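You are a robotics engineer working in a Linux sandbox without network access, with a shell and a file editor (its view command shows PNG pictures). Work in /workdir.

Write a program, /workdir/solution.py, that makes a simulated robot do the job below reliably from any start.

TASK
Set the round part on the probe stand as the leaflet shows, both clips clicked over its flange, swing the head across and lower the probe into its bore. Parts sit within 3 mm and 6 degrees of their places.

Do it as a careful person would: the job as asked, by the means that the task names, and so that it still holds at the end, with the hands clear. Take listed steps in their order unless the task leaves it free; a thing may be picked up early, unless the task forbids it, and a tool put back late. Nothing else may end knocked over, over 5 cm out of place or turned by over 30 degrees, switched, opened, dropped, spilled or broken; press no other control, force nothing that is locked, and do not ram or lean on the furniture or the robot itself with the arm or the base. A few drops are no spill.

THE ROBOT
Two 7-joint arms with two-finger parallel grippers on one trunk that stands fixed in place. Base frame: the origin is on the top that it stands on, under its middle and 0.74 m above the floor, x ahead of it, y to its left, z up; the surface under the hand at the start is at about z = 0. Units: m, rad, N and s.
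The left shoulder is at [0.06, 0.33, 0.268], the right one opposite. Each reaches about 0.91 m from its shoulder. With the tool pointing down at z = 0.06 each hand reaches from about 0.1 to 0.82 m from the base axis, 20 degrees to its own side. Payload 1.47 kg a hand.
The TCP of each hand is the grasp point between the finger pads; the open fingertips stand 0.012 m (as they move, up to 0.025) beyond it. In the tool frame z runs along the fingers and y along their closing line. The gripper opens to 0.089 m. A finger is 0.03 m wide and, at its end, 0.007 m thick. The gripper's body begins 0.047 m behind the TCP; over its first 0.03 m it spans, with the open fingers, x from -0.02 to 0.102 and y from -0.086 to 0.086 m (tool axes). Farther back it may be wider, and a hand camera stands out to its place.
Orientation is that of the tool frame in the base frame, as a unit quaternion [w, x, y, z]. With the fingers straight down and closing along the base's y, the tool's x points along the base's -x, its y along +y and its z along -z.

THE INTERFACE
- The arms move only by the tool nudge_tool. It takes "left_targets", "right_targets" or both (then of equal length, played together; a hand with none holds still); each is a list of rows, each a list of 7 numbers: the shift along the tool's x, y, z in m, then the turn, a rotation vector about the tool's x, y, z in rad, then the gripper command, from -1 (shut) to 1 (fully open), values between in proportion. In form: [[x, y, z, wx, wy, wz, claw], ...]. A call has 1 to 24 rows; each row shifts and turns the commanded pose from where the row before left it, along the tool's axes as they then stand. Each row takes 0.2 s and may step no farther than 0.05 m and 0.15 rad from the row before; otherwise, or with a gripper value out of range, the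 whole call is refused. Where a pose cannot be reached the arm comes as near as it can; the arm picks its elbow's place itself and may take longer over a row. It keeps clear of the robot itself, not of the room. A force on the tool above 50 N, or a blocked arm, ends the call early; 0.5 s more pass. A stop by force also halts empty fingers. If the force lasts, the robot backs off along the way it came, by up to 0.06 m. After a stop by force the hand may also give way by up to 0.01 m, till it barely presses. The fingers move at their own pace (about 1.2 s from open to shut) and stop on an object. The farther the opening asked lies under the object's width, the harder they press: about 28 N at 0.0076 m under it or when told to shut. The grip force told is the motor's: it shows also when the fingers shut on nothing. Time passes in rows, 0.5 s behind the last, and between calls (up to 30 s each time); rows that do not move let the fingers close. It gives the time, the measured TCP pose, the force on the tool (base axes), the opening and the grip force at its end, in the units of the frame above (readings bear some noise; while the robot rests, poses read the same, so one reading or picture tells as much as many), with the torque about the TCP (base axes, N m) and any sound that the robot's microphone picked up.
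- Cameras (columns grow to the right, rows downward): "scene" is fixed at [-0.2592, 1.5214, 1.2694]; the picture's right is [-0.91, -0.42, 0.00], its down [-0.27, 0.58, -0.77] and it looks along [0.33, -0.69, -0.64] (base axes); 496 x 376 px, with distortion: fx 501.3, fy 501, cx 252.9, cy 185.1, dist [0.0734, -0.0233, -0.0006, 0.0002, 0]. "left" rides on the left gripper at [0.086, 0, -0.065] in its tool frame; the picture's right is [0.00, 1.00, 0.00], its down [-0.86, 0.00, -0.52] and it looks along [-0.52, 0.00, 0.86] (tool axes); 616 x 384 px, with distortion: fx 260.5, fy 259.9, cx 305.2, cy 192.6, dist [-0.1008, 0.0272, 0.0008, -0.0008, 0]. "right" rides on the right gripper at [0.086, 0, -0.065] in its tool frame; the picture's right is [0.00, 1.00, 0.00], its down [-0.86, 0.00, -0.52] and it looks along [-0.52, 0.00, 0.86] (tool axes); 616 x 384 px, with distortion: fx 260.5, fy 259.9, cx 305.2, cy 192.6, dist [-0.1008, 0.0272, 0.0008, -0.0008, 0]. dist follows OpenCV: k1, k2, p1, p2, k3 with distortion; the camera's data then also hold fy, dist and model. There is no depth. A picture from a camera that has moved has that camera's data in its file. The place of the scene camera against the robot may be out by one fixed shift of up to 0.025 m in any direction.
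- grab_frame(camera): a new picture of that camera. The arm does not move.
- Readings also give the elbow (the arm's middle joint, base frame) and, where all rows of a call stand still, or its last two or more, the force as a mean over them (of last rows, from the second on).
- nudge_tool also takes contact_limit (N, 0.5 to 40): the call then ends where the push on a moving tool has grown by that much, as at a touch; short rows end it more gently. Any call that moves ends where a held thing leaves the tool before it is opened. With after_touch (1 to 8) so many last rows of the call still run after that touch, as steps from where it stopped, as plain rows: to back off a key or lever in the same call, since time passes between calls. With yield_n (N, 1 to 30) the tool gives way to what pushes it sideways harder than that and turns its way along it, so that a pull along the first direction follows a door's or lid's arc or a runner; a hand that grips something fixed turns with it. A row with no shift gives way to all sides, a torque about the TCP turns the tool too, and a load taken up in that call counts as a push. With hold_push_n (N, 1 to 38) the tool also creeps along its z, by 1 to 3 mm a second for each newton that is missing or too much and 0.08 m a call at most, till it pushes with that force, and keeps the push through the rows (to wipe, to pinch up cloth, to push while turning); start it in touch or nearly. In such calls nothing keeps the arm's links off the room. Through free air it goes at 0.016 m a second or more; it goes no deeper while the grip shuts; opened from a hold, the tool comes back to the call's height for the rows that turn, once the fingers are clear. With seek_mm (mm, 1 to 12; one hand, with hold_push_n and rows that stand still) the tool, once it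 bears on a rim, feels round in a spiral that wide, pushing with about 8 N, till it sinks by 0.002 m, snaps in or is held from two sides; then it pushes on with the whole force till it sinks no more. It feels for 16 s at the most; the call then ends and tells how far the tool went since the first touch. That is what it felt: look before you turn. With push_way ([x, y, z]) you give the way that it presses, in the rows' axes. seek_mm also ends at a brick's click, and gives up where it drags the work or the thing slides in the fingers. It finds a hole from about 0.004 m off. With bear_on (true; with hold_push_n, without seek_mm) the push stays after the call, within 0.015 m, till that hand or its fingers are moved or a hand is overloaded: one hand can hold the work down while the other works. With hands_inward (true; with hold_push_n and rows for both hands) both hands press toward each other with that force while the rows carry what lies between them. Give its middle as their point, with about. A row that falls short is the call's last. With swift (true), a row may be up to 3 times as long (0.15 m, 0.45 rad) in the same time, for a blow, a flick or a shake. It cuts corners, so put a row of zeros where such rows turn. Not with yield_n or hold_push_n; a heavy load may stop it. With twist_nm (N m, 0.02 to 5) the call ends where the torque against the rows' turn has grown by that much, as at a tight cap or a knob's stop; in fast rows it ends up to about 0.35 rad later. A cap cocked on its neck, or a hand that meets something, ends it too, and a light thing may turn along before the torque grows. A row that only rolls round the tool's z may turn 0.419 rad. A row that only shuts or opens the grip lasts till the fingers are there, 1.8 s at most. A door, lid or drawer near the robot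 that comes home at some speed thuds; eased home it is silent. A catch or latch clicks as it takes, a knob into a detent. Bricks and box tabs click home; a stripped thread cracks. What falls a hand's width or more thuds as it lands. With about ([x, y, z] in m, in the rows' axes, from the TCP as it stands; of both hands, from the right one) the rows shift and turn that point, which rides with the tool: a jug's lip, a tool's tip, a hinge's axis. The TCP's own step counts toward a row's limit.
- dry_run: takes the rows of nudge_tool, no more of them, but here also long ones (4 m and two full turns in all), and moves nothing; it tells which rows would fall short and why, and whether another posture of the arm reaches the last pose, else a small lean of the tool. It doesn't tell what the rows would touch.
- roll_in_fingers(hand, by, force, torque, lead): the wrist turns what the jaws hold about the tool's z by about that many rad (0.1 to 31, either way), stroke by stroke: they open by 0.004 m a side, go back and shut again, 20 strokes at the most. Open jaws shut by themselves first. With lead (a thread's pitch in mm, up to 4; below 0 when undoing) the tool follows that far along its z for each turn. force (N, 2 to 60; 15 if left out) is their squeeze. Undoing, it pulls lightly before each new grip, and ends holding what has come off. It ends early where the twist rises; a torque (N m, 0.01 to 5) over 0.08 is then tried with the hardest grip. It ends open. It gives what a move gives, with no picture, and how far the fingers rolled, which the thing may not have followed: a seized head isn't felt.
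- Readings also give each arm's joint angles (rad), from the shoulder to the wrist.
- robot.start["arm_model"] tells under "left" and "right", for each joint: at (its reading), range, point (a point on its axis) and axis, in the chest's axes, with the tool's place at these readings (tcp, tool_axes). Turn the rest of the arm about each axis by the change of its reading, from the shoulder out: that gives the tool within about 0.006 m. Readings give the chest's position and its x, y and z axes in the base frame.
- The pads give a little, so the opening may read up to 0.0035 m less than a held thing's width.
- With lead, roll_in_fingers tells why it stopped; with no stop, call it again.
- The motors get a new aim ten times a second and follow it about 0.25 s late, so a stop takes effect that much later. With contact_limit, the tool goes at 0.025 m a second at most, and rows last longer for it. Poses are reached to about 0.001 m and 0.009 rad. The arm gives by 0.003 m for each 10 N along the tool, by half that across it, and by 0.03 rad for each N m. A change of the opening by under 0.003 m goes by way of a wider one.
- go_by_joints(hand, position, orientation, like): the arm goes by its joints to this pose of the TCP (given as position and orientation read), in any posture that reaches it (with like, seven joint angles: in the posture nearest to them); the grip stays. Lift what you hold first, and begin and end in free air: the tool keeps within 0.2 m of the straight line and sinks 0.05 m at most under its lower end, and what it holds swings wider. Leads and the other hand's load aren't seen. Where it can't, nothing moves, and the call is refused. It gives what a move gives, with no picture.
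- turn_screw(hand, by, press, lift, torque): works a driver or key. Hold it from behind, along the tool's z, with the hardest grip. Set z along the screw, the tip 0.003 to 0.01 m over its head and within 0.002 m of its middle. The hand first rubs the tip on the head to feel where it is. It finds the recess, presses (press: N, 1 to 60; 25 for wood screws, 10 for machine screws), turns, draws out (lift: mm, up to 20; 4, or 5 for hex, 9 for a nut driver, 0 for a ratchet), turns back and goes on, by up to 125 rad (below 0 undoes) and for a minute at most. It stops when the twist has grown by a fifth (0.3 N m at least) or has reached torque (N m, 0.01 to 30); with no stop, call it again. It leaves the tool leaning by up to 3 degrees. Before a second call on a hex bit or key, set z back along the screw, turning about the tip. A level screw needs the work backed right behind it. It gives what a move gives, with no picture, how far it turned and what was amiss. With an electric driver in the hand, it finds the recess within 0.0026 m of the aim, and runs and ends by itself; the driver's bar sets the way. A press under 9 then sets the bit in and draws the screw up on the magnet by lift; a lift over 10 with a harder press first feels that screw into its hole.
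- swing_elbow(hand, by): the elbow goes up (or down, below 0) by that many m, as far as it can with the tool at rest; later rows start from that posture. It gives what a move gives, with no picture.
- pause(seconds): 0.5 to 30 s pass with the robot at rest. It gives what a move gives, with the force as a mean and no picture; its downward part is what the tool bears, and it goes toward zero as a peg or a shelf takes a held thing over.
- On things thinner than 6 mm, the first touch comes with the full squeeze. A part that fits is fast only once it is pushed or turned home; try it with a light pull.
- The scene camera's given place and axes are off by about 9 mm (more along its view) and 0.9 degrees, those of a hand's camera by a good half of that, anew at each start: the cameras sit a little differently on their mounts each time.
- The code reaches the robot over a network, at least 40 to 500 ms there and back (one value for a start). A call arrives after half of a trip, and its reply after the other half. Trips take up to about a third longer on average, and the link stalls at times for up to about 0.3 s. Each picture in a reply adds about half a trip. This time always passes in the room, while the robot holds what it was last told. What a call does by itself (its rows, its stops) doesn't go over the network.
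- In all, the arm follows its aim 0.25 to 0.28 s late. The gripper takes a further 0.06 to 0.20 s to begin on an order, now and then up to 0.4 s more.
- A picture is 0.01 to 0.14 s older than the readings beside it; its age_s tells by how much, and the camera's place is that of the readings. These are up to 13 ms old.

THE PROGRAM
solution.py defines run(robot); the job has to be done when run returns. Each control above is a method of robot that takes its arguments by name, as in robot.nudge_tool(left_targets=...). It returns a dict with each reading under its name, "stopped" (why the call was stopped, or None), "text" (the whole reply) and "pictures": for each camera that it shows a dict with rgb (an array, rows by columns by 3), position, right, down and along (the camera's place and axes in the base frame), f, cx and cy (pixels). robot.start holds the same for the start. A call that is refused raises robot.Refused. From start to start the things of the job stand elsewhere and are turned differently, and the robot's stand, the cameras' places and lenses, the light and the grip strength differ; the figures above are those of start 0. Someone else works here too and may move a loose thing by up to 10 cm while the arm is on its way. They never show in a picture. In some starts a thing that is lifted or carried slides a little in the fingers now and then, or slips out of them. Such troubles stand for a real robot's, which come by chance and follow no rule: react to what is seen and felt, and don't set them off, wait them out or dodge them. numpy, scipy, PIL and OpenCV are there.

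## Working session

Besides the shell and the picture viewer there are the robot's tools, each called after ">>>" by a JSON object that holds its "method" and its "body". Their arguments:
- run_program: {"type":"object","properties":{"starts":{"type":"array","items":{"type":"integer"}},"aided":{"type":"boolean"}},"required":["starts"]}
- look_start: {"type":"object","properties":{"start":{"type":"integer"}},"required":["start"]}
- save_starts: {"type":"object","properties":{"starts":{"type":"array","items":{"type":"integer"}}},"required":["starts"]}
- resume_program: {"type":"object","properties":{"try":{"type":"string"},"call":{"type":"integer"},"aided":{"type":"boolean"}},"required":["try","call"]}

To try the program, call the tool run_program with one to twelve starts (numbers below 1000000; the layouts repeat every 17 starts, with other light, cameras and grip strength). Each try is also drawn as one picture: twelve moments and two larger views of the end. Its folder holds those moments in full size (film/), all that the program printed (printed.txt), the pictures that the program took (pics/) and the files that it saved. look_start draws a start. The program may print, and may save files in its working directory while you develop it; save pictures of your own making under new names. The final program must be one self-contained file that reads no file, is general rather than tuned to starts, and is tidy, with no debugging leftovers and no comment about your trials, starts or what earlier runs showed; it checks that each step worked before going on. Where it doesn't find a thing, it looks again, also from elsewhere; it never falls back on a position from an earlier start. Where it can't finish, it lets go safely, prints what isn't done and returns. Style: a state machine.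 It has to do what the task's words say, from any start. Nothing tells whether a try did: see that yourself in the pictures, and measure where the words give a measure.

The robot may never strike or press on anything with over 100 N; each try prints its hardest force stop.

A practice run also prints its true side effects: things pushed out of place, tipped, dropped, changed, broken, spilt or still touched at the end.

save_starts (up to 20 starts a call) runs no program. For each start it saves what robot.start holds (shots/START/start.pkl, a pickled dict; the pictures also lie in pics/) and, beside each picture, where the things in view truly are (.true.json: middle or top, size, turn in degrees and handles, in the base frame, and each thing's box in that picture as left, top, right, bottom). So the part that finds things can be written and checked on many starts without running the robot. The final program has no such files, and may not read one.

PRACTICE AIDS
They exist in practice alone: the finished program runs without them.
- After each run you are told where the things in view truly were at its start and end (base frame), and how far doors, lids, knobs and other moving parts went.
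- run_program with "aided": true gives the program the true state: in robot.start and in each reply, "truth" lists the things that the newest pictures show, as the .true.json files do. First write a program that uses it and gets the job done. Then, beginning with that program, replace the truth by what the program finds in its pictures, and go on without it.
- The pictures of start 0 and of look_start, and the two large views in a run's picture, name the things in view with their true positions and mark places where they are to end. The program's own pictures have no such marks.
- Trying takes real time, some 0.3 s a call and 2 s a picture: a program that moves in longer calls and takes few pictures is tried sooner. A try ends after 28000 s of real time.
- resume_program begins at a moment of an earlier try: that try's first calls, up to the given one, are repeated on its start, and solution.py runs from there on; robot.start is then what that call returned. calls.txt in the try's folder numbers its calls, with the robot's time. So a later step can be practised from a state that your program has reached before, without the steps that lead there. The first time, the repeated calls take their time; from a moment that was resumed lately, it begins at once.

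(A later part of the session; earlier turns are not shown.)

```bash
cd /workdir; W=230 ./lg 023_start39
```

```text
# STATE get_ready call 0
1 t2.0 nudge_tool -> [413. 490.3 280.8] F [-0.5, -0.4, 0.2] gap 88.6 0.1
2 t4.1 nudge6 [ 0. 0. -99.2] c1.00 -> [412.7 490. 380.1] F [0.6, -0.7, -0.6] gap 88.6 0.0
3 t8.4 go -> [412.7 489.9 379.9] F [0.5, -0.3, -0.2] gap 88.6 0.1
# STATE find_stand call 3
4 t10.2 go -> [196.7 720.8 348.4] F [0.1, -1.3, 0.0] gap 88.6 0.1 [-1.1 -0.1 0. 1.8 -0.3 1.6 2.1]
5 PIC v000
6 t13.3 go -> [306.9 481.1 348.4] F [0.0, -0.5, -0.1] gap 88.6 0.1 [-0.9 -0.4 0.4 2. -0. 1.8 2.6]
7 PIC v001
8 t15.7 go -> [208.5 92.2 348. ] F [-0.1, -0.5, 1.4] gap 88.6 0.0 [-0.6 -0.9 0.9 2. 0.5 2.1 2.8]
9 PIC v002
10 t19.5 go -> [457.1 199.6 348.2] F [-0.1, 0.6, 0.0] gap 88.6 0.0 [-1.8 -0.9 1.3 1.5 0.7 2.2 2.8]
11 PIC v003
12 t28.8 go -> [259.9 313.7 172.3] F [0.5, 0.6, 1.1] gap 88.6 0.0 [ 0.1 -0.9 0.1 2.9 -0. 1.3 -0.6]
13 t30.0 go -> [256.7 315.7 155.2] F [0.1, 0.8, 0.2] gap 88.6 0.1 [ 0.1 -0.9 0.1 2.9 -0. 1.2 -0.6]
14 PIC v004
15 t32.4 go -> [257. 315.5 305.5] F [-0.2, 0.9, -0.1] gap 88.6 0.1 [ 0.1 -0.9 0.1 2.5 -0. 1.7 -0.7]
16 t35.4 go -> [215.5 409.1 214.7] F [0.9, 0.2, 0.3] gap 88.6 0.0 [-1.3 -0.6 -0. 2.8 0.5 1.7 -2.5]
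17 t37.0 go -> [207.7 401.7 99.2] F [-1.1, 0.4, -0.1] gap 88.6 0.1 [-1.3 -0.4 -0. 3. 0.6 1.3 -2.8]
18 PIC v005
19 t39.5 go -> [237.2 539.9 139.9] F [0.9, 0.3, 0.7] gap 88.6 0.0 [-1.1 -0.6 -0.4 3. 0.9 0.9 -2.3]
20 t42.7 go -> [388.4 581.3 343.5] F [-0.8, 0.1, 0.1] gap 88.6 0.1 [-0.2 -0.7 -0.1 2.6 1.9 -0.3 -0.5]
21 t45.9 go -> [191.6 274.5 370.8] F [-0.3, 0.9, 0.2] gap 88.6 0.1 [ 0.7 -0.8 0.1 2.3 2.9 -1.5 1.3]
22 t47.7 go -> [236.8 304.1 153.1] F [0.4, 1.2, 1.0] gap 88.6 0.0 [ 0.6 -0.6 0.1 2.8 2.8 -0.8 1.5]
23 PIC v006
24 t50.1 go -> [244.7 298.2 253.5] F [-0.8, -0.1, 0.5] gap 88.6 0.0 [ 0.6 -0.7 0.1 2.6 2.8 -1.1 1.3]
25 t52.4 go -> [470. 275.8 353.2] F [0.1, -1.1, 1.5] gap 88.6 0.0 [ 0.4 -0.7 0. 2.7 1.8 -0.2 1. ]
26 t54.6 go -> [393.4 199.1 254.6] F [0.3, 0.3, -0.1] gap 88.6 0.1 [ 0.1 -0.7 0. 2.8 0.8 0.8 0.7]
27 t56.5 go -> [281.7 330.5 204.7] F [0.0, 0.2, -0.2] gap 88.6 0.2 [-0.1 -0.8 -0. 2.7 0.1 1.3 0.4]
28 PIC v007
29 t60.6 go -> [286.4 333.1 237.4] F [0.3, -0.9, 0.1] gap 88.6 0.0 [-0.1 -0.8 -0. 2.6 0.1 1.4 0.4]
30 t63.4 go -> [283.4 282.5 212.8] F [0.8, -1.0, 0.1] gap 88.6 0.2 [ 0.9 -0.9 -0. 2.8 -0.6 1.4 -1.1]
31 PIC v008
32 t66.3 go -> [390.5 173.5 225.8] F [-0.5, -0.2, 0.1] gap 88.6 0.1 [ 0.6 -0.3 -0.2 2.4 0.1 1.1 -2. ]
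33 PIC v009
# cpu 42
# cam [ 1.8 4.8 0.6 -4.9 2.8 0.4] stand [264.2 317.9 0. ]
# holder q0.65 mid [269.3 140.2 10. ] tilt 0.0 axis 0 x -0/0
# glass insert q0.65 mid [113.5 231.4 7. ] tilt 0.0 axis -134 x 55/0
# centring pin q0.65 mid [164.2 270.6 18.5] tilt 0.0 axis -7 x -171/0
# centring pin q0.58 mid [417.5 164.2 18.5] tilt 0.0 axis 156 x 47/0
# centring pin q0.54 mid [ 97. 114.3 18.8] tilt 18.2 axis 65 x 169/5
# round part q0.69 mid [356.3 495. 12. ] tilt 0.0 axis -146 x 118/0
# clip q0.52 mid [361.6 88.4 8. ] tilt 87.8 axis -156 x 114/2
# clip q0.51 mid [162.1 159.2 8.3] tilt 85.8 axis -29 x -119/-9
# STATE choose call 33
# STATE inspect call 33
34 t100.0 go -> [117.8 226. 94.7] F [-0.1, -0.9, -0.7] gap 88.6 0.0 [ 0.7 -0.9 0.4 3.1 0.3 1.3 -0.2]
35 PIC v010
36 t103.1 go -> [133.3 -59.8 305.3] F [0.3, -0.1, 0.7] gap 88.6 0.0 [ 1.2 -0.8 0.1 2.8 1.1 0.4 -0.2]
37 t106.0 go -> [ 97.2 197.2 86.5] F [0.8, -0.6, 0.4] gap 88.6 0.0 [ 2.3 -0.4 -0.6 2.8 2.7 -0.7 -0.1]
38 PIC v011
39 t109.2 go -> [225.2 9.7 135.1] F [0.1, 0.7, -0.7] gap 88.6 0.0 [ 1.3 -0.4 -0.3 2.9 1.5 0.3 0.1]
39 go REFUSED it found no way there; nothing moved [ 0.44 -0.54 0.02 2.97 0.27 1.27 0.3 ]
40 t111.3 go -> [189.9 65.4 120.2] F [-0.5, -0.7, 0.3] gap 88.6 0.0 [ 0.9 -0.5 -0.1 2.9 0.9 0.8 0.2]
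40 go REFUSED it found no way there; nothing moved [ 0.44 -0.54 0.02 2.97 0.27 1.27 0.3 ]
41 t113.0 go -> [165.9 135.3 99.8] F [0.4, -0.3, -0.5] gap 88.6 0.1 [ 0.7 -0.5 -0.1 3. 0.6 1. 0.2]
41 go REFUSED it found no way there; nothing moved [ 0.44 -0.54 0.02 2.97 0.27 1.27 0.3 ]
42 t114.6 go -> [152.6 180.3 92.8] F [-0.3, 0.5, 0.2] gap 88.6 0.0 [ 0.6 -0.5 -0. 3. 0.4 1.1 0.3]
42 go REFUSED it found no way there; nothing moved [ 0.44 -0.54 0.02 2.97 0.27 1.27 0.3 ]
43 t116.2 go -> [146.4 204.9 91.8] F [0.7, 0.6, 0.5] gap 88.6 0.0 [ 0.5 -0.5 -0. 3. 0.3 1.2 0.3]
43 go REFUSED it found no way there; nothing moved [ 0.44 -0.54 0.02 2.97 0.27 1.27 0.3 ]
44 t119.2 go -> [104.7 209. 91.9] F [-0.4, 0.7, 0.3] gap 88.6 0.0 [ 1.8 -0.5 -0.1 3. -0.3 1.3 -0.3]
45 PIC v012
# glass insert q0.63 mid [112.8 230.3 7. ] tilt 0.0 axis 138 x 119/-0
# STATE plan call 45
# plan the glass insert [264. 318.] 6.8 lean 20 20 width 52.0 lift [ 0. 0. 45.] at [14.4 -0. 28.9]
# STATE pick call 45
46 t125.8 nudge1 [0. 0. 0.] c0.35 -> [104.6 209.1 91.8] F [-1.3, 0.0, 1.1] gap 60.0 0.1
47 t128.1 go -> [241.5 141.7 168.4] F [-0.6, -0.7, 0.1] gap 60.0 0.1 [ 1.3 -0.8 -0.1 2.9 -0.7 1.1 -0.4]
48 t131.1 go -> [193.2 -62.2 248.4] F [0.2, -0.2, -0.6] gap 60.0 0.1 [ 1.9 -0.7 -0.6 2.8 1. 0. -1.2]
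49 t134.2 go -> [108.7 230. 107.8] F [-0.4, -0.3, -0.2] gap 60.0 0.0 [ 2.4 -0.7 -1.2 2.8 2.7 -1. -2. ]
49 go REFUSED it found no way there; nothing moved [ 2.48 -0.62 -1.36 2.78 2.64 -0.87 -2.03]
49 go REFUSED it found no way there; nothing moved [ 2.44 -0.67 -1.28 2.77 2.66 -0.94 -2. ]
# SETBACK the arm does not keep to its route
# STATE recover call 49
# STATE choose call 49
# STATE inspect call 49
50 t136.8 nudge1 [0. 0. 0.] c1.00 -> [109. 229.6 107.7] F [-1.0, 0.1, 0.5] gap 88.9 0.1
51 t138.0 go -> [118.2 230.1 94.6] F [0.1, -0.1, 0.3] gap 88.9 0.1 [ 2.5 -0.7 -1.3 2.7 2.6 -1. -2. ]
52 PIC v013
53 t140.7 go -> [115. 228.5 95.2] F [-0.5, -0.8, -0.2] gap 88.9 0.1 [ 2.9 -0.4 -1.3 2.8 2.6 -1. -2.8]
54 PIC v014
55 t145.0 go -> [133.3 152. 98.6] F [-0.9, 0.0, -0.1] gap 88.9 0.0 [ 2.4 -0.4 -0.9 2.7 2.6 -0.8 -0.7]
56 t146.7 go -> [ 97.1 199.8 87.1] F [-0.6, 0.4, -0.1] gap 88.9 0.1 [ 2.2 -0.4 -0.6 2.8 2.8 -0.7 -0.1]
57 PIC v015
# glass insert q0.68 mid [112.8 230.4 7. ] tilt 0.0 axis 144 x 20/0
# STATE plan call 57
# plan the glass insert [264. 318.] 6.6 lean 20 20 width 52.0 lift [-0. -0. 45.] at [14.4 -0. 28.9]
# STATE pick call 57
58 t152.9 nudge1 [0. 0. 0.] c0.35 -> [ 97.3 199.7 87.1] F [-0.4, 0.4, -0.7] gap 59.9 0.1
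59 t154.7 go -> [ 97.4 176.3 185.4] F [-0.3, 1.0, -0.7] gap 59.9 0.0 [ 2.3 -0.6 -0.6 2.6 2.8 -1.1 -0.5]
60 t157.5 go -> [110.4 232.7 76.6] F [1.0, 0.9, -0.3] gap 59.9 0.1 [ 2.6 -0.7 -1.4 2.8 2.6 -0.9 -2. ]
61 PIC v016
62 t161.3 nudge10 [15.4 0. 42.3] c0.35 {lim4.0} -> [109.8 233.2 32.5] F [0.4, 0.5, 0.4] gap 59.9 0.0
63 t163.1 nudge1 [0. 0. 0.] c-1.00 -> [109.8 233.1 32.6] F [-1.3, -0.6, 0.5] gap 51.6 26.9
64 PIC v017
# load [-1.5 0.1 2.1] [ 0. -0.6 0. ]
65 t166.6 nudge7 [-15.4 -0. -42.3] c-1.00 {lim13.0} -> [110.5 232.8 77.5] F [-0.8, 0.6, 0.2] gap 51.2 26.0
# STATE put call 65
66 t168.3 go -> [109.3 230.8 107.4] F [-0.8, -0.1, -1.6] gap 51.2 25.8 [ 2.5 -0.7 -1.2 2.8 2.6 -1. -2. ]
66 go REFUSED it found no way there; nothing moved [ 1.5 -0.67 -0.72 2.83 1.12 0.05 -1.26]
67 t170.6 go -> [290. 92.5 118.7] F [0.2, -0.1, -0.3] gap 51.2 25.5 [ 2. -0.7 -1. 2.8 1.9 -0.5 -1.7]
67 go REFUSED it found no way there; nothing moved [ 1.5 -0.67 -0.72 2.83 1.12 0.05 -1.26]
68 t172.6 go -> [340.4 52. 173.1] F [-0.8, -0.1, -0.2] gap 51.2 25.3 [ 1.7 -0.7 -0.8 2.8 1.5 -0.2 -1.4]
69 t174.1 go -> [347.2 35. 211.7] F [-0.8, 0.0, -0.3] gap 51.2 24.9 [ 1.5 -0.7 -0.7 2.8 1.1 0. -1.3]
70 t177.0 go -> [262.2 321.8 113. ] F [0.4, 0.1, -0.6] gap 51.2 24.8 [ 0.5 -0.6 -0.2 2.9 -0.4 1.1 -0.5]
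71 PIC v018
# load [ 4.9 -0.1 -2.7] [ 0.1 -4.7 0. ]
# SETBACK the hand cannot bring the glass insert to its place
# STATE recover call 71
# SETBACK the hand cannot bring the glass insert to its place
# STATE recover call 71
# SETBACK the hand cannot bring the glass insert to its place
# STATE recover call 71
# SETBACK the hand cannot bring the glass insert to its place
# STATE recover call 71
# SETBACK the hand cannot bring the glass insert to its place
# STATE recover call 71
# SETBACK the hand cannot bring the glass insert to its place
# STATE recover call 71
# SETBACK the hand cannot bring the glass insert to its place
# STATE recover call 71
# SETBACK the hand cannot bring the glass insert to its place
# STATE recover call 71
# SETBACK the hand cannot bring the glass insert to its place
# STATE recover call 71
# SETBACK the hand cannot bring the glass insert to its place
# STATE recover call 71
# SETBACK the hand cannot bring the glass insert to its place
# STATE recover call 71
# SETBACK the hand cannot bring the glass insert to its place
# STATE recover call 71
# SETBACK the hand cannot bring the glass insert to its place
```

```bash
cd /workdir && for s in 36 38 43; do echo == $s; W=200 ./lg 023_start$s | grep '^#' | grep -v 'STATE \(choose\|plan\|pick\|put\|recover\|check\|inspect \)' | uniq | sed 's/centring //'; done
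```

```text
== 36
# STATE get_ready call 0
# STATE find_stand call 3
# cpu 43
# cam [-2. -2. 7.7 -2.9 3.1 -3.4] stand [263.7 318.6 0. ]
# holder q0.70 mid [268.8 140.5 10. ] tilt 0.0 axis 0 x 0/0
# glass insert q0.67 mid [135.3 204. 7. ] tilt 0.0 axis -29 x -128/0
# pin q0.82 mid [386.7 225.7 18.5] tilt 0.0 axis 141 x 77/-0
# pin q0.67 mid [169. 310.7 18.5] tilt 0.0 axis -44 x 169/0
# pin q0.66 mid [365.6 64. 18.5] tilt 0.0 axis 121 x -25/0
# round part q0.72 mid [359.5 503.9 12. ] tilt 0.0 axis -170 x 32/0
# clip q0.65 mid [401.1 148.5 7.1] tilt 87.2 axis 136 x 46/-5
# clip q0.61 mid [171.8 400.9 7.2] tilt 87.4 axis 78 x -12/-5
# glass insert q0.79 mid [135.5 204.1 7. ] tilt 0.0 axis -106 x 18/0
# plan the glass insert [264. 319.] 5.0 lean 0 0 width 52.0 lift [-0. -0. 45.] at [ 3. -0. 29.3]
# load [-0.3 -0.7 0.7] [-0.2 -0.5 -0. ]
# load [ 0.5 -0. -0.1] [ 0. 0.1 -0. ]
# height -0.2 -> -0.2 off [-0. -0.6]
# check the glass insert 0.63 [ 0.3 0.1 -0.9 -0.1 0.1 -0. ]
# pin q0.79 mid [386.8 226.1 18.5] tilt 0.0 axis -168 x 121/-0
# plan pin 1 [299. 319.] 2.0 lean 20 20 width 12.0 lift [-0. 0. 45.] at [19.2 0. 40.2]
# load [-2.4 0.1 2.5] [ 0.3 -0.1 0. ]
# load [-1.9 0.1 2.8] [0.3 4.8 0. ]
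# load [ 0.6 0.1 -0.6] [-0.2 -0.6 0. ]
# height 10.2 -> -1.5 off [ 4. -0.8]
# check pin 1 0.7 [-0.4 0.6 -0.9 1.6 -0.4 -0. ]
# pin q0.71 mid [168.9 311.1 18.5] tilt 0.0 axis 12 x 138/0
# plan pin 2 [239. 344.] 1.8 lean 30 30 width 12.0 lift [ 0. 0. 45.] at [22.5 0. 38.6]
# SETBACK the arm does not keep to its route
# pin q0.77 mid [365.2 64.5 18.5] tilt 0.0 axis 139 x -125/0
# plan pin 2 [239. 344.] 1.7 lean 0 0 width 12.0 lift [ 0. 0. 45.] at [ 9. -0. 41.4]
# load [-3.1 0.2 3. ] [-0.3 0.2 -0. ]
# load [-1.4 -0.9 1.1] [ 0.3 0.1 -0. ]
# load [-1.5 0.4 1.5] [-0. 2.3 -0. ]
# SETBACK the hand cannot bring the pin to its place
# load [ 1.1 0.2 -0.6] [ 0.2 -0.8 0. ]
# pin q0.80 mid [364.5 66.4 18.5] tilt 0.0 axis -3 x -176/0
# plan pin 2 [239. 344.] 1.4 lean 0 0 width 12.0 lift [ 0. 0. 45.] at [-9. -0. 41.4]
# load [-3.9 -0.6 3. ] [-0.6 1.6 -0. ]
# load [-0.2 0.7 0.7] [-0.2 -1.5 -0. ]
# height 0.2 -> 0.2 off [-0. -0.6]
# check pin 2 0.66 [-0.4 0.3 -0.9 -0.4 0.4 0. ]
# pin q0.72 mid [168.8 310.9 18.5] tilt 0.0 axis -3 x -65/-0
# plan pin 3 [239. 293.] 1.8 lean 30 30 width 12.0 lift [ 0. 0. 45.] at [22.5 0. 38.6]
# SETBACK the arm does not keep to its route
# pin q0.84 mid [168.9 310.8 18.5] tilt 0.0 axis -16 x 3/-0
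# plan pin 3 [239. 293.] 2.4 lean 30 30 width 12.0 lift [ 0. 0. 45.] at [22.5 0. 40.1]
# SETBACK the arm does not keep to its route
# pin q0.84 mid [169.2 311.1 18.5] tilt 0.0 axis -32 x 98/0
# plan pin 3 [239. 293.] 2.2 lean 30 30 width 12.0 lift [ 0. 0. 45.] at [22.5 -0. 38.6]
# SETBACK the arm does not keep to its route
# pin q0.77 mid [169. 311. 18.5] tilt 0.0 axis -15 x 142/0
# plan pin 3 [239. 293.] 2.1 lean 30 30 width 12.0 lift [ 0. 0. 45.] at [22.5 -0. 38.6]
# SETBACK the arm does not keep to its route
# pin q0.83 mid [168.9 310.8 18.5] tilt 0.0 axis -13 x 11/-0
# plan pin 3 [239. 293.] 2.4 lean 20 20 width 12.0 lift [ 0. 0. 45.] at [16.2 0. 40.2]
# load [-2.4 -0.3 2.4] [-0.1 -2.2 0. ]
# load [-0.2 -0.4 0.6] [-0.1 3.7 0. ]
# height 11.0 -> 0.2 off [-0. -0.3]
# check pin 3 0.64 [ 0.4 0.3 -0.3 -0.5 -1. 0. ]
# round part q0.96 mid [360. 504.1 12. ] tilt 0.0 axis 146 x 120/-0
# plan the round part [264. 319.] 4.2 lean 40 40 width 36.6 lift [-48. -13. 35.] at [19.3 -0. 33.4]
# load [ 2.1 0. -1.4] [-0.2 -0.4 -0. ]
# load [-0.2 -0.2 -0.1] [-0.3 -0.3 0. ]
# height -0.4 -> -0.4 off [0.7 0.2]
# check the round part 0.54 [ 0.5 0.5 -0.1 2.2 0.2 0. ]
# STATE inspect_holder call 352
# holder q0.70 mid [268.8 140.5 10. ] tilt 0.0 axis 0 x 0/0
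# clip q0.66 mid [171.5 401.5 7.6] tilt 87.8 axis 79 x -11/-6
# plan the holder [239. 95.] 7.6 lean 13 80 width 16.0 lift [ 8. -1. 44.] at [-48.9 0. 30.5]
# load [-0.7 0. 1.7] [-0.3 -0.1 -0. ]
# load [-4.6 0.2 2.6] [ 0. -0.1 -0. ]
# load [-3.9 -0.4 1.5] [-0. -7.1 0. ]
# load [-3.1 0.3 1.5] [-0. -4.1 -0. ]
# SETBACK the hand cannot bring the clip to its place
# load [ 2.1 -0.6 0. ] [-0.1 3.3 0. ]
# load [ 0.7 0.3 -0.2] [-0.1 2.2 0. ]
# STATE inspect_holder call 402
# holder q0.70 mid [268.8 140.3 10. ] tilt 0.0 axis 0 x 0/0
# clip q0.65 mid [400.8 148.7 6.8] tilt 86.1 axis 137 x 47/-3
# plan the holder [239. 94.] 4.1 lean 8 80 width 16.0 lift [ 3. 3. 45.] at [-51.9 -0. 29. ]
# load [-0.5 0.2 0.6] [ 0.1 -0.6 0. ]
# load [-3.7 0. 3.2] [ 0. 0.3 -0. ]
# load [-3.8 0.2 0.6] [ 0. -7.3 -0. ]
# load [-3. -0.2 1.4] [-0. -4.8 -0. ]
# SETBACK the hand cannot bring the clip to its place
# load [ 1.7 0. -0.2] [-0.1 2.8 0. ]
# load [ 0. -0.1 -0.3] [ 0. -0. -0.]
# STATE inspect_holder call 450
# holder q0.70 mid [268.6 140.7 10. ] tilt 0.0 axis 0 x 0/0
# clip q0.65 mid [175.6 412.5 7.2] tilt 88.0 axis 78 x -12/-5
# plan the table [382. -12.] 2.7 lean 2 2 width 16.0 lift [-0. 0. 45.] at [-52.5 -0. 19. ]
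# load [-1.6 -0.4 1.6] [-0. 1.1 0. ]
# load [-4.7 0.5 2.6] [ 0. -1.7 -0. ]
# load [-0.1 -0.1 0.9] [-0. 2.3 0. ]
# clip q0.60 mid [369.6 14.7 7.1] tilt 87.7 axis 135 x 45/-3
# plan the holder [239. 95.] 4.1 lean 8 80 width 16.0 lift [-0. -0. 45.] at [-51.9 0. 29. ]
# load [ 0.4 -0.2 0.3] [0.1 1.3 0. ]
# load [-3.6 0.4 1.8] [-0. 0.9 0. ]
# load [-2.4 -0.1 2. ] [ 0. -2.1 -0. ]
# load [-3.1 0.1 1.2] [-0. -4.6 -0. ]
# load [-2.5 -0.2 1.3] [-0. -3.9 0. ]
# SETBACK the hand cannot bring the clip to its place
# load [ 0.4 -0. 0.3] [ 0. 1.7 -0. ]
# STATE inspect_holder call 531
# holder q0.70 mid [268.3 140.7 10. ] tilt 0.0 axis 0 x -0/0
# clip q0.58 mid [395.4 156.3 7. ] tilt 88.0 axis 138 x 48/-4
# plan the holder [239. 95.] 4.5 lean 8 80 width 16.0 lift [ 0. 0. 45.] at [-51.9 -0. 29. ]
# load [-1.5 0. 1.8] [0.1 1.1 0. ]
# load [-1.8 -0.5 1.2] [ 0. -1.4 -0. ]
# load [-2.6 0.6 1.6] [-0. -0.2 0. ]
# load [-2.6 -0.2 1.5] [-0. -3.6 -0. ]
# load [-2.5 0.2 1.2] [-0. -3.1 -0. ]
# SETBACK the hand cannot bring the clip to its place
# load [ 1.6 0.3 -1.4] [ 0. -0.4 0. ]
# load [ 0.7 -0.4 0.2] [-0. 1.9 -0. ]
# STATE inspect_holder call 577
# holder q0.70 mid [268.5 140.5 10. ] tilt 0.0 axis 0 x 0/0
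# clip q0.61 mid [389.7 163.2 7.6] tilt 88.6 axis 138 x 48/-6
# plan the holder [239. 94.] 3.4 lean 9 80 width 16.0 lift [ 0. 0. 45.] at [-51.9 0. 29. ]
# load [ 0.3 -0.3 1.1] [0. 1.4 0. ]
# load [-3.5 0.4 2.1] [-0.1 0.3 0. ]
# load [-2.5 0.4 1.7] [-0. -1.9 0. ]
# load [-3. -0.1 1.4] [-0. -3.2 0. ]
# load [-3.1 -0.3 0.9] [-0. -5.5 0. ]
# SETBACK the hand cannot bring the clip to its place
# load [ 2.3 -0.1 -0.6] [-0.1 1.4 0. ]
# load [ 1.3 0. -0.5] [-0. 3.7 0. ]
# load [ 2.4 0.2 -1.2] [-0. 3.4 0. ]
# load [ 1.4 -0.1 -1. ] [ 0. 1.5 -0. ]
# SETBACK the hand cannot bring the clip to its place
# load [-0.2 0.1 0.3] [ 0. 0.3 -0. ]
# STATE inspect_holder call 631
# holder q0.70 mid [268.5 140.6 10. ] tilt 0.0 axis 0 x 0/0
# clip q0.65 mid [386.7 166.6 7.3] tilt 88.1 axis 139 x 49/-3
# plan the holder [239. 95.] 3.1 lean 8 80 width 16.0 lift [ 0. 0. 45.] at [-51.9 0. 29. ]
# load [-2.4 0. 2.1] [ 0.1 0.5 -0. ]
# load [-3.4 -0.3 2.2] [-0. -0.7 0. ]
# load [-2.7 0.2 1.3] [-0. -3.2 0. ]
# load [-2.7 0.3 1. ] [-0.1 -5.2 -0. ]
# load [-1.8 -0.1 1.3] [-0. -0.9 -0. ]
# SETBACK the hand cannot bring the clip to its place
# load [ 2.8 0. -1. ] [-0.1 4.3 0. ]
# load [ 1. -0.2 -0.7] [ 0. 1. -0.]
# STATE inspect_holder call 676
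# holder q0.70 mid [268.7 140.5 10. ] tilt 0.0 axis 0 x 0/0
# clip q0.56 mid [360.3 24.1 7.8] tilt 88.5 axis 135 x 45/-7
# plan the holder [239. 94.] 3.3 lean 9 80 width 16.0 lift [ 0. 0. 45.] at [-51.9 -0. 29. ]
# load [-1.1 0.4 2.4] [ 0. 1.5 -0. ]
# load [-3.2 0.2 2.5] [-0.1 -0.6 0. ]
# load [-3.9 -0.2 0.9] [-0. -5.8 -0. ]
# load [-2.8 -0.3 1.8] [ 0. -3.4 -0. ]
# SETBACK the hand cannot bring the clip to its place
# load [0.1 0.2 0.6] [-0.1 2.8 0. ]
# STATE inspect_holder call 717
# holder q0.70 mid [268.4 140.7 10. ] tilt 0.0 axis 0 x 0/0
# clip q0.57 mid [380.8 172.6 7.2] tilt 88.5 axis 139 x 49/-5
# plan the holder [239. 95.] 3.7 lean 10 80 width 16.0 lift [ 3. 3. 45.] at [-51.9 -0. 30.5]
# load [ 0.2 -0.3 0.4] [ 0. 1.2 -0. ]
# load [-2.9 0.1 1.8] [-0. 1.4 0. ]
# load [-2.3 -0.1 1. ] [-0. -3.2 0. ]
# load [-1.6 -0.3 0.4] [-0. -4.8 -0. ]
# load [ 0.1 -0.4 -0.3] [-0. -1.7 -0. ]
# height -3.2 -> -3.2 off [ 0.3 -0.6]
# clip q0.61 mid [247.7 90.3 30.8] tilt 1.5 axis -177 x -30/1
# plan the left clip [264. 369.] 0.7 lean 11 10 width 16.0 lift [-0. 0. 45.] at [-7. 0. 61.9]
# load [-2.1 -0.2 1.8] [ 0.2 -1.8 0. ]
# load [-0.8 -0. 1.3] [ 0.3 5.1 -0. ]
# load [ 0.5 0.1 -0.2] [ 0.4 -0.6 0. ]
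# height 7.5 -> 0.4 off [ 0.4 -0.3]
# check the left clip 0.6 [ 0.4 0.4 -1.4 -0. -0.6 0.1]
# STATE inspect_holder call 802
# holder q0.70 mid [268.6 140.5 10. ] tilt 0.0 axis 0 x 0/0
# clip q0.64 mid [353.8 32. 7.1] tilt 86.7 axis 134 x 45/-5
# plan the holder [239. 94.] 4.0 lean 7 80 width 16.0 lift [ 0. 0. 45.] at [-51.9 -0. 27.5]
# load [0.2 0.3 0.6] [-0. -1.8 -0. ]
# load [-3.1 0.2 1.9] [0. 3.5 0. ]
# load [-3.2 0.3 1. ] [-0. -4.5 0. ]
# load [-1.3 -0.5 1.3] [ 0. -1. -0.]
# load [-3. -0.4 1. ] [-0. -5. -0.]
# SETBACK the hand cannot bring the clip to its place
== 38
# STATE get_ready call 0
# STATE find_stand call 3
# cpu 42
# cam [ 2.9 -1.5 2. 9.7 -0.9 -9.1] stand [264.1 517.4 0. ]
# holder q0.80 mid [269.2 339.4 10. ] tilt 0.0 axis 0 x 0/0
# glass insert q0.64 mid [ 92.5 659.6 7. ] tilt 0.0 axis 173 x -42/0
# pin q0.76 mid [343.8 245.7 18.5] tilt 0.0 axis 113 x -25/0
# pin q0.73 mid [285.3 241.8 18.5] tilt 0.0 axis 105 x 122/-0
# pin q0.71 mid [232. 606.5 18.5] tilt 0.0 axis 106 x 142/-0
# round part q0.70 mid [118.8 517.9 12. ] tilt 0.0 axis 15 x -87/0
# clip q0.64 mid [166. 417.6 7.8] tilt 88.0 axis 61 x -29/-7
# clip q0.64 mid [408.5 371.2 7.6] tilt 85.1 axis -162 x 108/2
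# glass insert q0.86 mid [ 91.9 659.5 7. ] tilt 0.0 axis 111 x -83/0
# plan the glass insert [264. 517.] 4.4 lean 0 0 width 52.0 lift [ 0. 0. 45.] at [ 0. -0. 29.3]
# load [-1.2 -0.4 0.8] [-0.1 0.1 0. ]
# load [ 0.5 -0.3 -0.3] [ 0.2 -0.2 0. ]
# height 0.2 -> 0.2 off [-0.4 0.4]
# check the glass insert 0.5 [ 0.3 -0.8 -0.6 -0.3 0.5 0. ]
# pin q0.85 mid [343.6 245.9 18.5] tilt 0.0 axis -107 x 37/0
# plan pin 1 [300. 517.] 1.8 lean 20 20 width 12.0 lift [ 0. -0. 45.] at [19.2 0. 40.2]
# load [-2.8 0.1 2.4] [-0.4 0.9 -0. ]
# load [-1.1 -1.2 2.5] [0. 0.1 0. ]
# load [ 0.6 0.1 -0.6] [ 0.1 0.5 -0. ]
# height 11.2 -> -1.3 off [ 0.8 -1. ]
# check pin 1 0.62 [-0.3 -0.4 -0.5 1.1 0.1 0. ]
# pin q0.88 mid [285.2 242. 18.5] tilt 0.0 axis -180 x -11/0
# plan pin 2 [239. 543.] 1.1 lean 0 0 width 12.0 lift [-0. -0. 45.] at [ 9. 0. 41.4]
# load [-4.8 -0.7 4.1] [-0.3 1.7 -0. ]
# SETBACK the hand is caught
# pin q0.87 mid [232. 606.4 18.5] tilt 0.0 axis 35 x 129/0
# plan pin 2 [239. 543.] 1.0 lean 0 0 width 12.0 lift [ 0. 0. 45.] at [ 9. -0. 41.4]
# load [-4.4 -0.4 2.3] [-0.2 -4.1 0. ]
# load [-0.7 0.1 1.8] [-0.3 6.8 0. ]
# load [-1.1 0.5 1.3] [-0.1 1.9 -0. ]
# load [-0.4 -0.3 0.1] [-0. -0.4 -0. ]
# height 0.9 -> 0.9 off [-0.7 0.6]
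# check pin 2 0.61 [-0.5 0.2 -0.1 -0.8 0.1 -0. ]
# STATE search call 157
# SETBACK no pin is to be seen
# STATE search call 166
# cpu 26
# cam [ 2.9 -1.5 2. 9.7 -0.9 -9.1] stand [264.1 517.4 0. ]
# holder q0.80 mid [269.2 339.4 10. ] tilt 0.0 axis 0 x 0/0
# glass insert q0.86 mid [264.1 517.4 42. ] tilt 0.0 axis 0 x 0/0
# pin q0.85 mid [299.7 517.5 46.5] tilt 0.0 axis 0 x 0/0
# pin q0.87 mid [238.9 542.6 46.5] tilt 0.0 axis 0 x 0/0
# pin q0.71 mid [278. 222.3 6. ] tilt 90.0 axis -107 x -17/62
# round part q0.74 mid [118.3 517.9 12. ] tilt 0.0 axis 48 x 169/0
# clip q0.69 mid [166.6 417.2 7.5] tilt 88.7 axis 61 x -28/-5
# clip q0.68 mid [408.7 370.4 7.3] tilt 84.0 axis -165 x 105/-7
# STATE inspect_holder call 190
# holder q0.80 mid [269. 339.1 10. ] tilt 0.0 axis 0 x 0/0
# pin q0.82 mid [277.4 221.4 6. ] tilt 90.0 axis -108 x -18/-71
# plan the table [162. 643.] 1.1 lean 0 0 width 12.0 lift [-0. 0. 45.] at [21. 0. 21.9]
# load [-3.9 0.2 3. ] [ 0. 0.4 -0. ]
# load [-0.3 0.5 1.8] [ 0. -2.4 -0. ]
# load [-0.3 -0.2 -0.1] [ 0. -0.4 0. ]
# pin q0.77 mid [146.1 646.6 6. ] tilt 90.0 axis 166 x -104/77
# plan pin 3 [239. 492.] 6.0 lean 60 30 width 12.0 lift [ 0. 0. 45.] at [ 1.5 -0. 43.1]
# load [-4.9 0.3 2.2] [0.2 0.8 0. ]
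# load [ 1.7 -0.9 0.8] [-0.1 -2.9 -0. ]
# load [ 0.8 -0.3 -0.2] [-0.5 -2.6 -0. ]
# height 7.3 -> -2.5 off [-0.4 0.1]
# check pin 3 0.7 [-0.4 0.1 0.1 -0.1 1. -0. ]
# round part q0.73 mid [118.2 518. 12. ] tilt 0.0 axis 134 x -32/0
# plan the round part [264. 517.] 2.1 lean 10 10 width 36.6 lift [-0. 0. 45.] at [11.8 0. 36.9]
# load [ 0.5 0.7 -0.5] [ 0.1 -1.2 -0. ]
# load [-0.6 -1.3 -0.4] [-0.5 -0.6 0. ]
# height 0.2 -> 0.2 off [-0.1 0.1]
# check the round part 0.61 [-0.1 -0.6 0. -1.9 -2. -0. ]
# STATE inspect_holder call 297
# holder q0.80 mid [268.8 339.3 10. ] tilt 0.0 axis 0 x 0/0
# clip q0.65 mid [165.9 418.1 7.2] tilt 87.5 axis 60 x -30/-2
# plan the left clip [264. 567.] 5.4 lean 10 90 width 16.0 lift [-7. 4. 44.] at [-52.5 0. 20.5]
# load [-3.5 0.5 2.4] [ 0. 0.2 -0. ]
# load [-3.2 0.4 2.7] [-0. -1.7 -0. ]
# load [-0.6 -0.3 -0.6] [-0. -2.2 -0. ]
# height 10.6 -> -1.8 off [ 2.7 -0.3]
# SETBACK the clip does not click home
# load [-1.5 -0.2 -2.1] [ 0. -3.4 0. ]
# SETBACK the arm does not keep to its route
== 43
# STATE get_ready call 0
# STATE find_stand call 3
# cpu 42
# cam [-0.4 1. -5.9 -4.1 0.4 -0. ] stand [263. 517.6 0. ]
# holder q0.77 mid [279.6 319.6 10. ] tilt 0.0 axis 0 x 8/0
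# glass insert q0.80 mid [331. 699.3 7. ] tilt 0.0 axis -3 x -75/-0
# pin q0.85 mid [239.3 424.7 18.5] tilt 0.0 axis 120 x -11/0
# pin q0.78 mid [387.9 379.2 18.5] tilt 0.0 axis 127 x 56/-0
# pin q0.78 mid [192.6 332.6 18.5] tilt 0.0 axis 87 x -116/0
# round part q0.72 mid [118.1 498.1 12. ] tilt 0.0 axis -47 x -77/-0
# clip q0.62 mid [401.5 420.6 10.3] tilt 85.6 axis 8 x -84/18
# clip q0.60 mid [196.5 256.2 7.6] tilt 90.9 axis 151 x -119/-5
# glass insert q0.90 mid [330.5 699.3 7. ] tilt 0.0 axis 6 x 20/-0
# plan the glass insert [263. 518.] 6.6 lean 60 60 width 52.0 lift [-26. -9. 48.] at [-21.1 -0. 24.3]
# load [-0.9 -0.2 0.3] [ 0. -2. 0.]
# load [-0.2 0.1 -0.1] [ 0. -1.5 0. ]
# height 5.4 -> 4.9 off [-0.9 -0.4]
# check the glass insert 0.62 [-0.3 -0. -0.7 -0.1 0.8 -0. ]
# pin q0.76 mid [239.2 424.7 18.5] tilt 0.0 axis -92 x -56/-0
# plan pin 1 [299. 518.] 1.4 lean 20 20 width 12.0 lift [-0. -0. 45.] at [19.2 -0. 40.2]
# load [-0.7 -0.8 0.8] [-0.2 1.8 -0. ]
# load [-2.3 0.2 2.3] [-0. -0.8 0. ]
# load [-0. 0.4 0.1] [0.4 0.5 0. ]
# height 10.7 -> -1.4 off [3.5 0.4]
# check pin 1 0.63 [ 0.1 0.2 -0.4 0.6 0.2 -0. ]
# pin q0.86 mid [387.8 379.4 18.5] tilt 0.0 axis -101 x -27/-0
# plan pin 2 [238. 543.] 1.0 lean 0 0 width 12.0 lift [-0. -0. 45.] at [ 9. 0. 41.4]
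# load [-3.8 -0.8 3.1] [0.5 0. 0. ]
# load [-2.3 1.1 1.3] [-0.3 1.3 -0. ]
# load [-1.2 0.1 1.6] [ 0.2 1.3 -0. ]
# SETBACK the hand cannot bring the pin to its place
# load [ 0.8 -1.3 0.3] [0. 0. 0.]
# pin q0.84 mid [192.3 332.8 18.5] tilt 0.0 axis 8 x 102/0
# plan pin 2 [238. 543.] 1.7 lean 0 0 width 12.0 lift [ 0. 0. 45.] at [-9. -0. 41.4]
# SETBACK the fingers touched something on their way to the pin
# pin q0.85 mid [384.7 379.6 18.5] tilt 0.0 axis -62 x 121/0
# plan pin 2 [238. 543.] 0.7 lean 0 0 width 12.0 lift [-0. -0. 45.] at [ 9. -0. 41.4]
# load [-2.6 0.3 1.5] [-0. -0.7 -0. ]
# load [-2.4 0.6 4.1] [ 0.1 2.2 -0. ]
# load [-0.7 -0.4 0.8] [0.1 0.6 0. ]
# height 8.6 -> -3.9 off [-1.3 1.7]
# check pin 2 0.66 [ 0.3 0.3 -0.2 0.7 -0.5 -0. ]
# pin q0.81 mid [192.4 332.7 18.5] tilt 0.0 axis -13 x 165/0
# plan pin 3 [238. 492.] 2.1 lean 30 30 width 12.0 lift [ 0. -0. 45.] at [-22.5 0. 38.6]
# load [-0.6 -0. -0.3] [-0.1 -1.1 -0. ]
# load [ 0.3 -0.4 0.4] [-0.2 -0.3 -0. ]
# height 0.1 -> 0.1 off [-0.4 0.2]
# check pin 3 0.68 [-0.5 0.3 0.2 -0.2 -0. -0. ]
# round part q0.77 mid [117.5 498.7 12. ] tilt 0.0 axis 157 x -3/0
# plan the round part [263. 518.] 2.2 lean 0 0 width 36.6 lift [-0. 0. 45.] at [ 0. -0. 37.2]
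# load [-0.2 -0.7 -0.4] [-0.3 -2.1 0. ]
# load [ 0.6 -0.5 0. ] [-0.3 0.4 0. ]
# height 0.0 -> 0.0 off [0.3 0.2]
# check the round part 0.63 [-0.8 0.1 0. -1.6 -1.8 -0. ]
# STATE inspect_holder call 279
# holder q0.77 mid [279.4 319.7 10. ] tilt 0.0 axis 0 x 8/0
# clip q0.65 mid [412.9 391.2 7.5] tilt 88.9 axis 10 x -80/-5
# plan the table [134. 646.] 2.0 lean 9 9 width 12.5 lift [-0. 0. 45.] at [ 8.7 -0. 22.6]
# load [-5. 0.2 5.5] [-0.1 -8.1 -0. ]
# load [-1.3 -1.5 -0.3] [0.1 3.2 0. ]
# load [-1. 0.7 -0. ] [-0.2 3.7 -0. ]
# SETBACK the hand cannot bring the clip to its place
# load [ 1.2 0.1 -1.8] [ 0.1 5.8 -0. ]
# SETBACK the hand cannot bring the clip to its place
```

```bash
cd /workdir && cat dev/show.py dev/load.py dev/off.py dev/crop.py; W=200 ./lg 023_start36 402 452
```

```text
import sys; exec(open('/workdir/dev/load.py').read())
run=sys.argv[1]; n=int(sys.argv[2]); ims=[]
for k in sys.argv[3:]:
    d=pickle.load(open(f'/workdir/runs/{run}/v{int(k):03d}.pkl','rb')); im=cv2.imdecode(d['pic']['rgb'],1); cv2.putText(im,k,(5,20),0,0.7,(0,0,255),2); ims.append(im)
sheet(ims,n)
import glob,pickle,time,sys
for _f in sorted(glob.glob('/workdir/src/*.py')): exec(compile(open(_f).read(),_f,'exec'))
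np.set_printoptions(precision=3,suppress=True,linewidth=190)
S0=_S=pickle.load(open('/workdir/shots/0/start.pkl','rb'))
KIN=Kinematics(_S['arm_model']['left'],_S['chest position'])
def load(files,camera=None):
    out=[]
    for f in files:
        d=pickle.load(open(f,"rb"))
        if d["pic"]["rgb"].ndim<3: d["pic"]["rgb"]=cv2.imdecode(d["pic"]["rgb"],1)[:,:,::-1].copy()
        st=d['state']; camera=camera or Camera(d['pic'])
        T=shift(st['left_position']); T[:3,:3]=Rotation.from_quat(np.roll(st['left_orientation'],-1)).as_matrix()
        fs=finger_spheres(st['left_finger_gap']); c,r=KIN.link_spheres(KIN.frames(np.array(st['left_joint angles'])))
        p=Picture(camera,d['pic'],np.vstack([np.c_[apply(T,fs[:,:3]),fs[:,3]],np.c_[c[0],r]])); p.name=f.split('/')[-1][:-4]; p.tool=T; p.truth=d.get('truth'); p.state=st; out.append(p)
    return out
def describe(t):
    R=t.pose[:3,:3]; return f"{t.kind.name} q{t.quality:.2f} mid {(t.middle*1e3).round(1)} tilt {np.arccos(R[2,2].clip(-1,1))/DEG:.1f} axis {heading(R[:,2])/DEG:.0f} x {heading(R[:,0])/DEG:.0f}/{np.arcsin(R[2,0].clip(-1,1))/DEG:.0f}"
def draw(p,things,scale=2,around=None,half=50):
    im=cv2.resize(p.rgb[:,:,::-1].astype(np.uint8),None,fx=scale,fy=scale,interpolation=cv2.INTER_CUBIC)
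    for t in things:
        pts,n,seen,ok=p.edges(t.kind,t.pose,2.5)
        for uv,o in zip(p.project(apply(t.pose,pts)),ok): cv2.circle(im,tuple(((uv+.5)*scale*16-8).astype(int).tolist()),12,(255,255,0) if o else (255,0,255),-1,cv2.LINE_AA,4)
    if around is not None:
        c=((p.project(around).clip(-999,1999)+.5)*scale).astype(int); h=half*scale
        im=cv2.getRectSubPix(im,(2*h,2*h),(float(c[0]),float(c[1])))
    return im
def sheet(ims,n,out='/workdir/pics/a.png'):
    h=max(i.shape[0] for i in ims);w=max(i.shape[1] for i in ims)
    ims=[cv2.copyMakeBorder(i,0,h-i.shape[0],0,w-i.shape[1],0) for i in ims]
    while len(ims)%n: ims.append(ims[0]*0)
    cv2.imwrite(out,np.vstack([np.hstack(ims[i:i+n]) for i in range(0,len(ims),n)]))
def loadrun(run):
    P=load(sorted(glob.glob(f'/workdir/runs/{run}/v*.pkl'))); cam=P[0].camera; cam.learn_table(P[:4])
    cam.correction,sp=pickle.load(open(f'/workdir/runs/{run}/calib.pkl','rb')); return P,Thing(STAND,sp)
exec(open('/workdir/dev/load.py').read())
_d=describe
exec(open('/workdir/dev/trace.py').read())
class Fake:
    class Refused(Exception): pass
    calls=0
    def note(s,*a): print('#',*[round(float(x),2) if isinstance(x,np.floating) else x for x in a])
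def offline(run,call):
    d=pickle.load(open(f'/workdir/runs/{run}/s{call:03d}.pkl','rb')); r=Fake(); r.start=dict(d['start'])
    job=TracedJob(r); job.restore(d); setq(job,d['joints']); return job
def setq(job,q):
    T=KIN.frames(q)[0,6]; job.arm.reply={**job.arm.reply,'left_joint angles':q,'left_position':T[:3,3],'left_orientation':np.roll(Rotation.from_matrix(T[:3,:3]).as_quat(),1)}
def pics(run,ks,job): return load([f'/workdir/runs/{run}/v{k:03d}.pkl' for k in ks],job.lookout.camera)
def last(run,i=-1): return int(sorted(glob.glob(f'/workdir/runs/{run}/s[0-9]*.pkl'))[i][-7:-4])
SURVEYS=[r.split('/')[-1] for r in sorted(glob.glob('/workdir/runs/02[12]_*')) if glob.glob(r+'/s0*.pkl')]
def truthof(P,name):
    L={}
    for p in P:
        for t in (p.truth['things'] if isinstance(p.truth,dict) else p.truth or []):
            if t['name']==name: L[tuple(np.round(t['centre'][:2],2))]=t
    return list(L.values())
def layout(k):
    d=pickle.load(open(f'/workdir/lay/s{k:03d}.pkl','rb')); r=Fake(); r.start=dict(d['start'])
    job=TracedJob(r); job.restore(d); setq(job,np.array([-.5,-.5,.1,2.2,0,1.4,1.])); return job
LAYOUTS=[int(f[-7:-4]) for f in sorted(glob.glob('/workdir/lay/s*.pkl'))]
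exec(open('/workdir/dev/off.py').read())
def runof(k): return next(r for r in SURVEYS if int(r.split('start')[1])%17==k)
def crops(k,kind,at,n=3,half=60):
    job=layout(k); y0=job.stand.pose[1,3]; t=min(job.loose(kind),key=lambda t:length((t.middle[:2]-[0,y0])*1e3-at))
    r=runof(k); P=load(sorted(glob.glob(f'/workdir/runs/{r}/v*.pkl')),job.lookout.camera)
    V=sorted([p for p in P if p.shows(p.project(t.middle[None]))[0]],key=lambda p:length(p.eye-t.middle))[:n]
    tr=sorted(truthof(P,{CLIP:'stage clip',PIN:'centring pin',PART:'round part',GLASS:'glass insert'}[kind]),key=lambda x:length(np.array(x['centre'])-t.middle))[:1]
    print(k,describe(t),[(x['centre'],x.get('size')) for x in tr])
    return [draw(p,[t],2,t.middle,half) for p in V]
if __name__=='__main__':
    ims=[]
    for k,kind,at in [(1,CLIP,(167,-240)),(5,CLIP,(176,-237)),(6,CLIP,(68,-119)),(12,CLIP,(146,38)),(15,CLIP,(148,75)),(8,PIN,(238,-95)),(0,PIN,(161,-148)),(0,CLIP,(200,-188))]: ims+=crops(k,kind,at)
    sheet(ims,6)
402 t722.7 nudge8 [ 0.2 -0. -47.5] c-0.50 {lim13.0} -> [182.8 434.6 84.8] F [-1.1, 0.0, -0.6] gap 21.7 0.0
# STATE choose call 402
# STATE inspect_holder call 402
403 t724.5 nudge1 [0. 0. 0.] c1.00 -> [182.7 434.5 84.6] F [-0.2, 0.5, 0.0] gap 88.8 0.0
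404 t726.1 go -> [192.6 432.5 204.2] F [0.2, -0.3, 0.6] gap 88.8 0.1 [ 0.7 -0.7 -0.8 2.6 2.6 -1.3 -1.5]
405 t727.3 go -> [240.8 480.9 226.8] F [-0.1, -0.4, -0.2] gap 88.8 0.1 [ 0.7 -0.8 -1. 2.4 2.6 -1.2 -1.2]
406 t728.6 go -> [408.7 503.6 276. ] F [-0.9, -0.7, 0.5] gap 88.8 0.1 [ 0.7 -0.6 -0.6 2.5 2.1 -0.7 -1.1]
407 t730.5 go -> [519.5 186.2 344.4] F [0.2, -0.5, -0.2] gap 88.8 0.0 [ 0.7 -0.5 -0.3 2.6 1.1 0.1 -0.5]
408 t732.5 go -> [272.7 138.3 142.5] F [0.2, 0.3, -0.5] gap 88.8 0.1 [ 0.7 -0.4 0. 2.7 0. 1. 0.2]
409 PIC v092
410 t735.4 go -> [265. 138.3 142.5] F [0.6, -0.2, 0.1] gap 88.8 0.1 [ 1. -0.6 -0.1 2.8 -0.3 0.9 -1.6]
411 PIC v093
412 t740.3 go -> [268.5 146. 142.4] F [0.3, -0.2, 0.1] gap 88.8 0.1 [ 0.4 -0.7 0.3 2.9 0.4 0.9 1.9]
413 PIC v094
# holder q0.70 mid [268.8 140.3 10. ] tilt 0.0 axis 0 x 0/0
# STATE inspect call 413
414 t743.0 go -> [398.9 128.8 96.1] F [0.4, -0.8, -0.1] gap 88.8 0.1 [ 0.6 -0.1 -0.1 2.6 0.2 0.5 2.2]
415 PIC v095
416 t746.0 go -> [379.7 143.1 95.9] F [-0.6, 0.8, 0.6] gap 88.8 0.1 [ 0.9 -0. -0.5 2.4 0.1 0.8 0.4] POSTURE [ 1.3 -0. -0.8 2.4 0.1 0.8 0.4]
417 PIC v096
418 t749.0 go -> [402.5 156.2 95.7] F [0.7, 0.3, -0.4] gap 88.8 0.0 [ 0.6 -0.1 -0.1 2.5 -0.3 0.7 -1.4]
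419 PIC v097
# clip q0.65 mid [400.8 148.7 6.8] tilt 86.1 axis 137 x 47/-3
# STATE plan call 419
# plan the holder [239. 94.] 4.1 lean 8 80 width 16.0 lift [ 3. 3. 45.] at [-51.9 -0. 29. ]
# STATE pick call 419
420 t755.7 nudge1 [0. 0. 0.] c-0.46 -> [402.6 156.3 95.6] F [0.1, 0.1, 0.2] gap 24.0 0.1
421 t759.4 go -> [382.3 146. 115.9] F [0.1, 0.4, 0.2] gap 24.0 0.1 [ 0.3 -0.2 0.2 2.6 0.1 0.7 1.2]
422 t762.5 go -> [375.9 166.8 73.7] F [0.8, -0.7, 0.0] gap 24.0 0.0 [ 0.2 -0.1 0.3 2.7 0.3 0.5 2.6]
423 PIC v098
424 t765.5 nudge10 [ 4.8 0. 44.7] c-0.46 {lim4.0} -> [373.5 163.7 29.2] F [0.0, 0.7, 1.1] gap 24.0 0.0
425 t766.7 nudge1 [0. 0. 0.] c-1.00 -> [373.3 163.2 29.3] F [0.0, 0.5, -0.5] gap 16.2 27.4
426 PIC v099
# load [-0.5 0.2 0.6] [ 0.1 -0.6 0. ]
427 t769.5 nudge7 [ -4.8 0. -44.7] c-1.00 {lim13.0} -> [376.3 166.1 73.9] F [-0.4, 0.8, 0.6] gap 16.2 27.8
# STATE put call 427
428 t770.9 go -> [408.8 149.6 171.7] F [-0.2, -0.4, -0.9] gap 16.2 27.8 [ 0.1 -0.2 0.3 2.5 0.3 0.8 2.6]
429 t772.6 go -> [317.1 116.1 116.3] F [1.2, 0.3, -0.2] gap 16.2 28.1 [ 0.8 0.4 -0.3 2. 0.3 1.6 2.7]
430 t774.2 go -> [253.9 80.9 168.9] F [0.9, -0.6, 0.0] gap 16.2 27.7 [ 1.5 1. -0.8 1.5 0.3 2.4 2.7]
431 t775.1 go -> [254.3 80.1 108.4] F [0.2, -1.0, 0.5] gap 16.2 27.6 [ 1.4 1.1 -0.8 1.5 0.4 2.3 2.7]
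432 PIC v100
# load [-3.7 0. 3.2] [ 0. 0.3 -0. ]
433 t776.2 go -> [256.3 83.2 124.9] F [-0.5, 0.3, -0.6] gap 16.2 28.5 [ 1.4 1. -0.9 1.5 0.5 2.3 2.8]
434 t777.1 go -> [258.7 83.4 112.6] F [-0.2, 0.0, -1.2] gap 16.2 28.0 [ 1.4 1.1 -0.9 1.6 0.5 2.3 2.8]
435 PIC v101
# load [-3.8 0.2 0.6] [ 0. -7.3 -0. ]
436 t778.2 go -> [260.1 77.2 132.3] F [-0.4, -0.1, -0.6] gap 16.2 28.2 [ 1.4 1.1 -0.8 1.5 0.4 2.4 2.8]
437 t779.1 go -> [258.9 76.5 123. ] F [-0.5, -0.1, -0.5] gap 16.2 27.8 [ 1.3 1.1 -0.7 1.4 0.4 2.4 2.8]
438 t779.9 go -> [258.9 75.4 113.7] F [0.1, 0.1, 0.7] gap 16.2 27.7 [ 1.3 1.1 -0.7 1.4 0.3 2.4 2.8]
439 PIC v102
# load [-3. -0.2 1.4] [-0. -4.8 -0. ]
# SETBACK the hand cannot bring the clip to its place
# STATE recover call 439
440 t781.2 go -> [260.6 71.1 179.4] F [0.1, -0.1, -1.2] gap 16.2 27.8 [ 1.3 1. -0.7 1.4 0.2 2.5 2.8]
441 t783.8 go -> [379.7 170.6 135.6] F [-0.7, 0.2, -0.6] gap 16.2 27.8 [ 0.3 -0.2 0.1 2.5 0.1 0.9 2.8]
442 t784.7 go -> [373.3 170.5 85.9] F [1.3, -0.5, -0.4] gap 16.2 27.6 [ 0.3 -0.1 0.1 2.5 0.1 0.8 2.8]
443 PIC v103
# load [ 1.7 0. -0.2] [-0.1 2.8 0. ]
444 t785.9 go -> [385.8 167.9 150.7] F [-0.4, -0.4, 0.7] gap 16.2 27.7 [ 0.2 -0.2 0.2 2.4 0.1 1. 2.7]
445 t787.0 go -> [374. 170.3 83.7] F [-0.1, 0.7, 0.3] gap 16.2 28.4 [-0. -0.1 0.5 2.6 0.2 0.7 2.7]
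446 PIC v104
# load [ 0. -0.1 -0.3] [ 0. -0. -0.]
447 t789.6 nudge7 [-2.1 0. 40.9] c-1.00 {lim4.0} -> [370.5 167.3 42.6] F [-0.1, 0.5, -1.1] gap 16.2 28.2
448 t791.2 nudge5 [-0.3 0.2 6.5] c-1.00 {lim4.0} -> [370.9 167.8 36.8] F [0.0, -0.7, -0.7] gap 16.2 27.9
449 t792.2 nudge1 [0. 0. 0.] c-0.50 -> [370.9 167.9 36.9] F [0.1, 0.2, -0.3] gap 21.6 0.1
450 t795.0 nudge8 [ 2.4 -0. -47.4] c-0.50 {lim13.0} -> [373.5 170.1 83.8] F [0.0, 1.2, 0.4] gap 21.6 0.1
# STATE choose call 450
# STATE inspect_holder call 450
451 t796.8 nudge1 [0. 0. 0.] c1.00 -> [373.4 170.1 83.6] F [-0.3, 0.0, 0.1] gap 88.8 0.1
452 t799.8 go -> [273.5 141.9 142.5] F [0.6, 0.4, -0.1] gap 88.8 0.1 [ 0.5 -0.5 0.1 2.7 0.2 1. 0.8]
```

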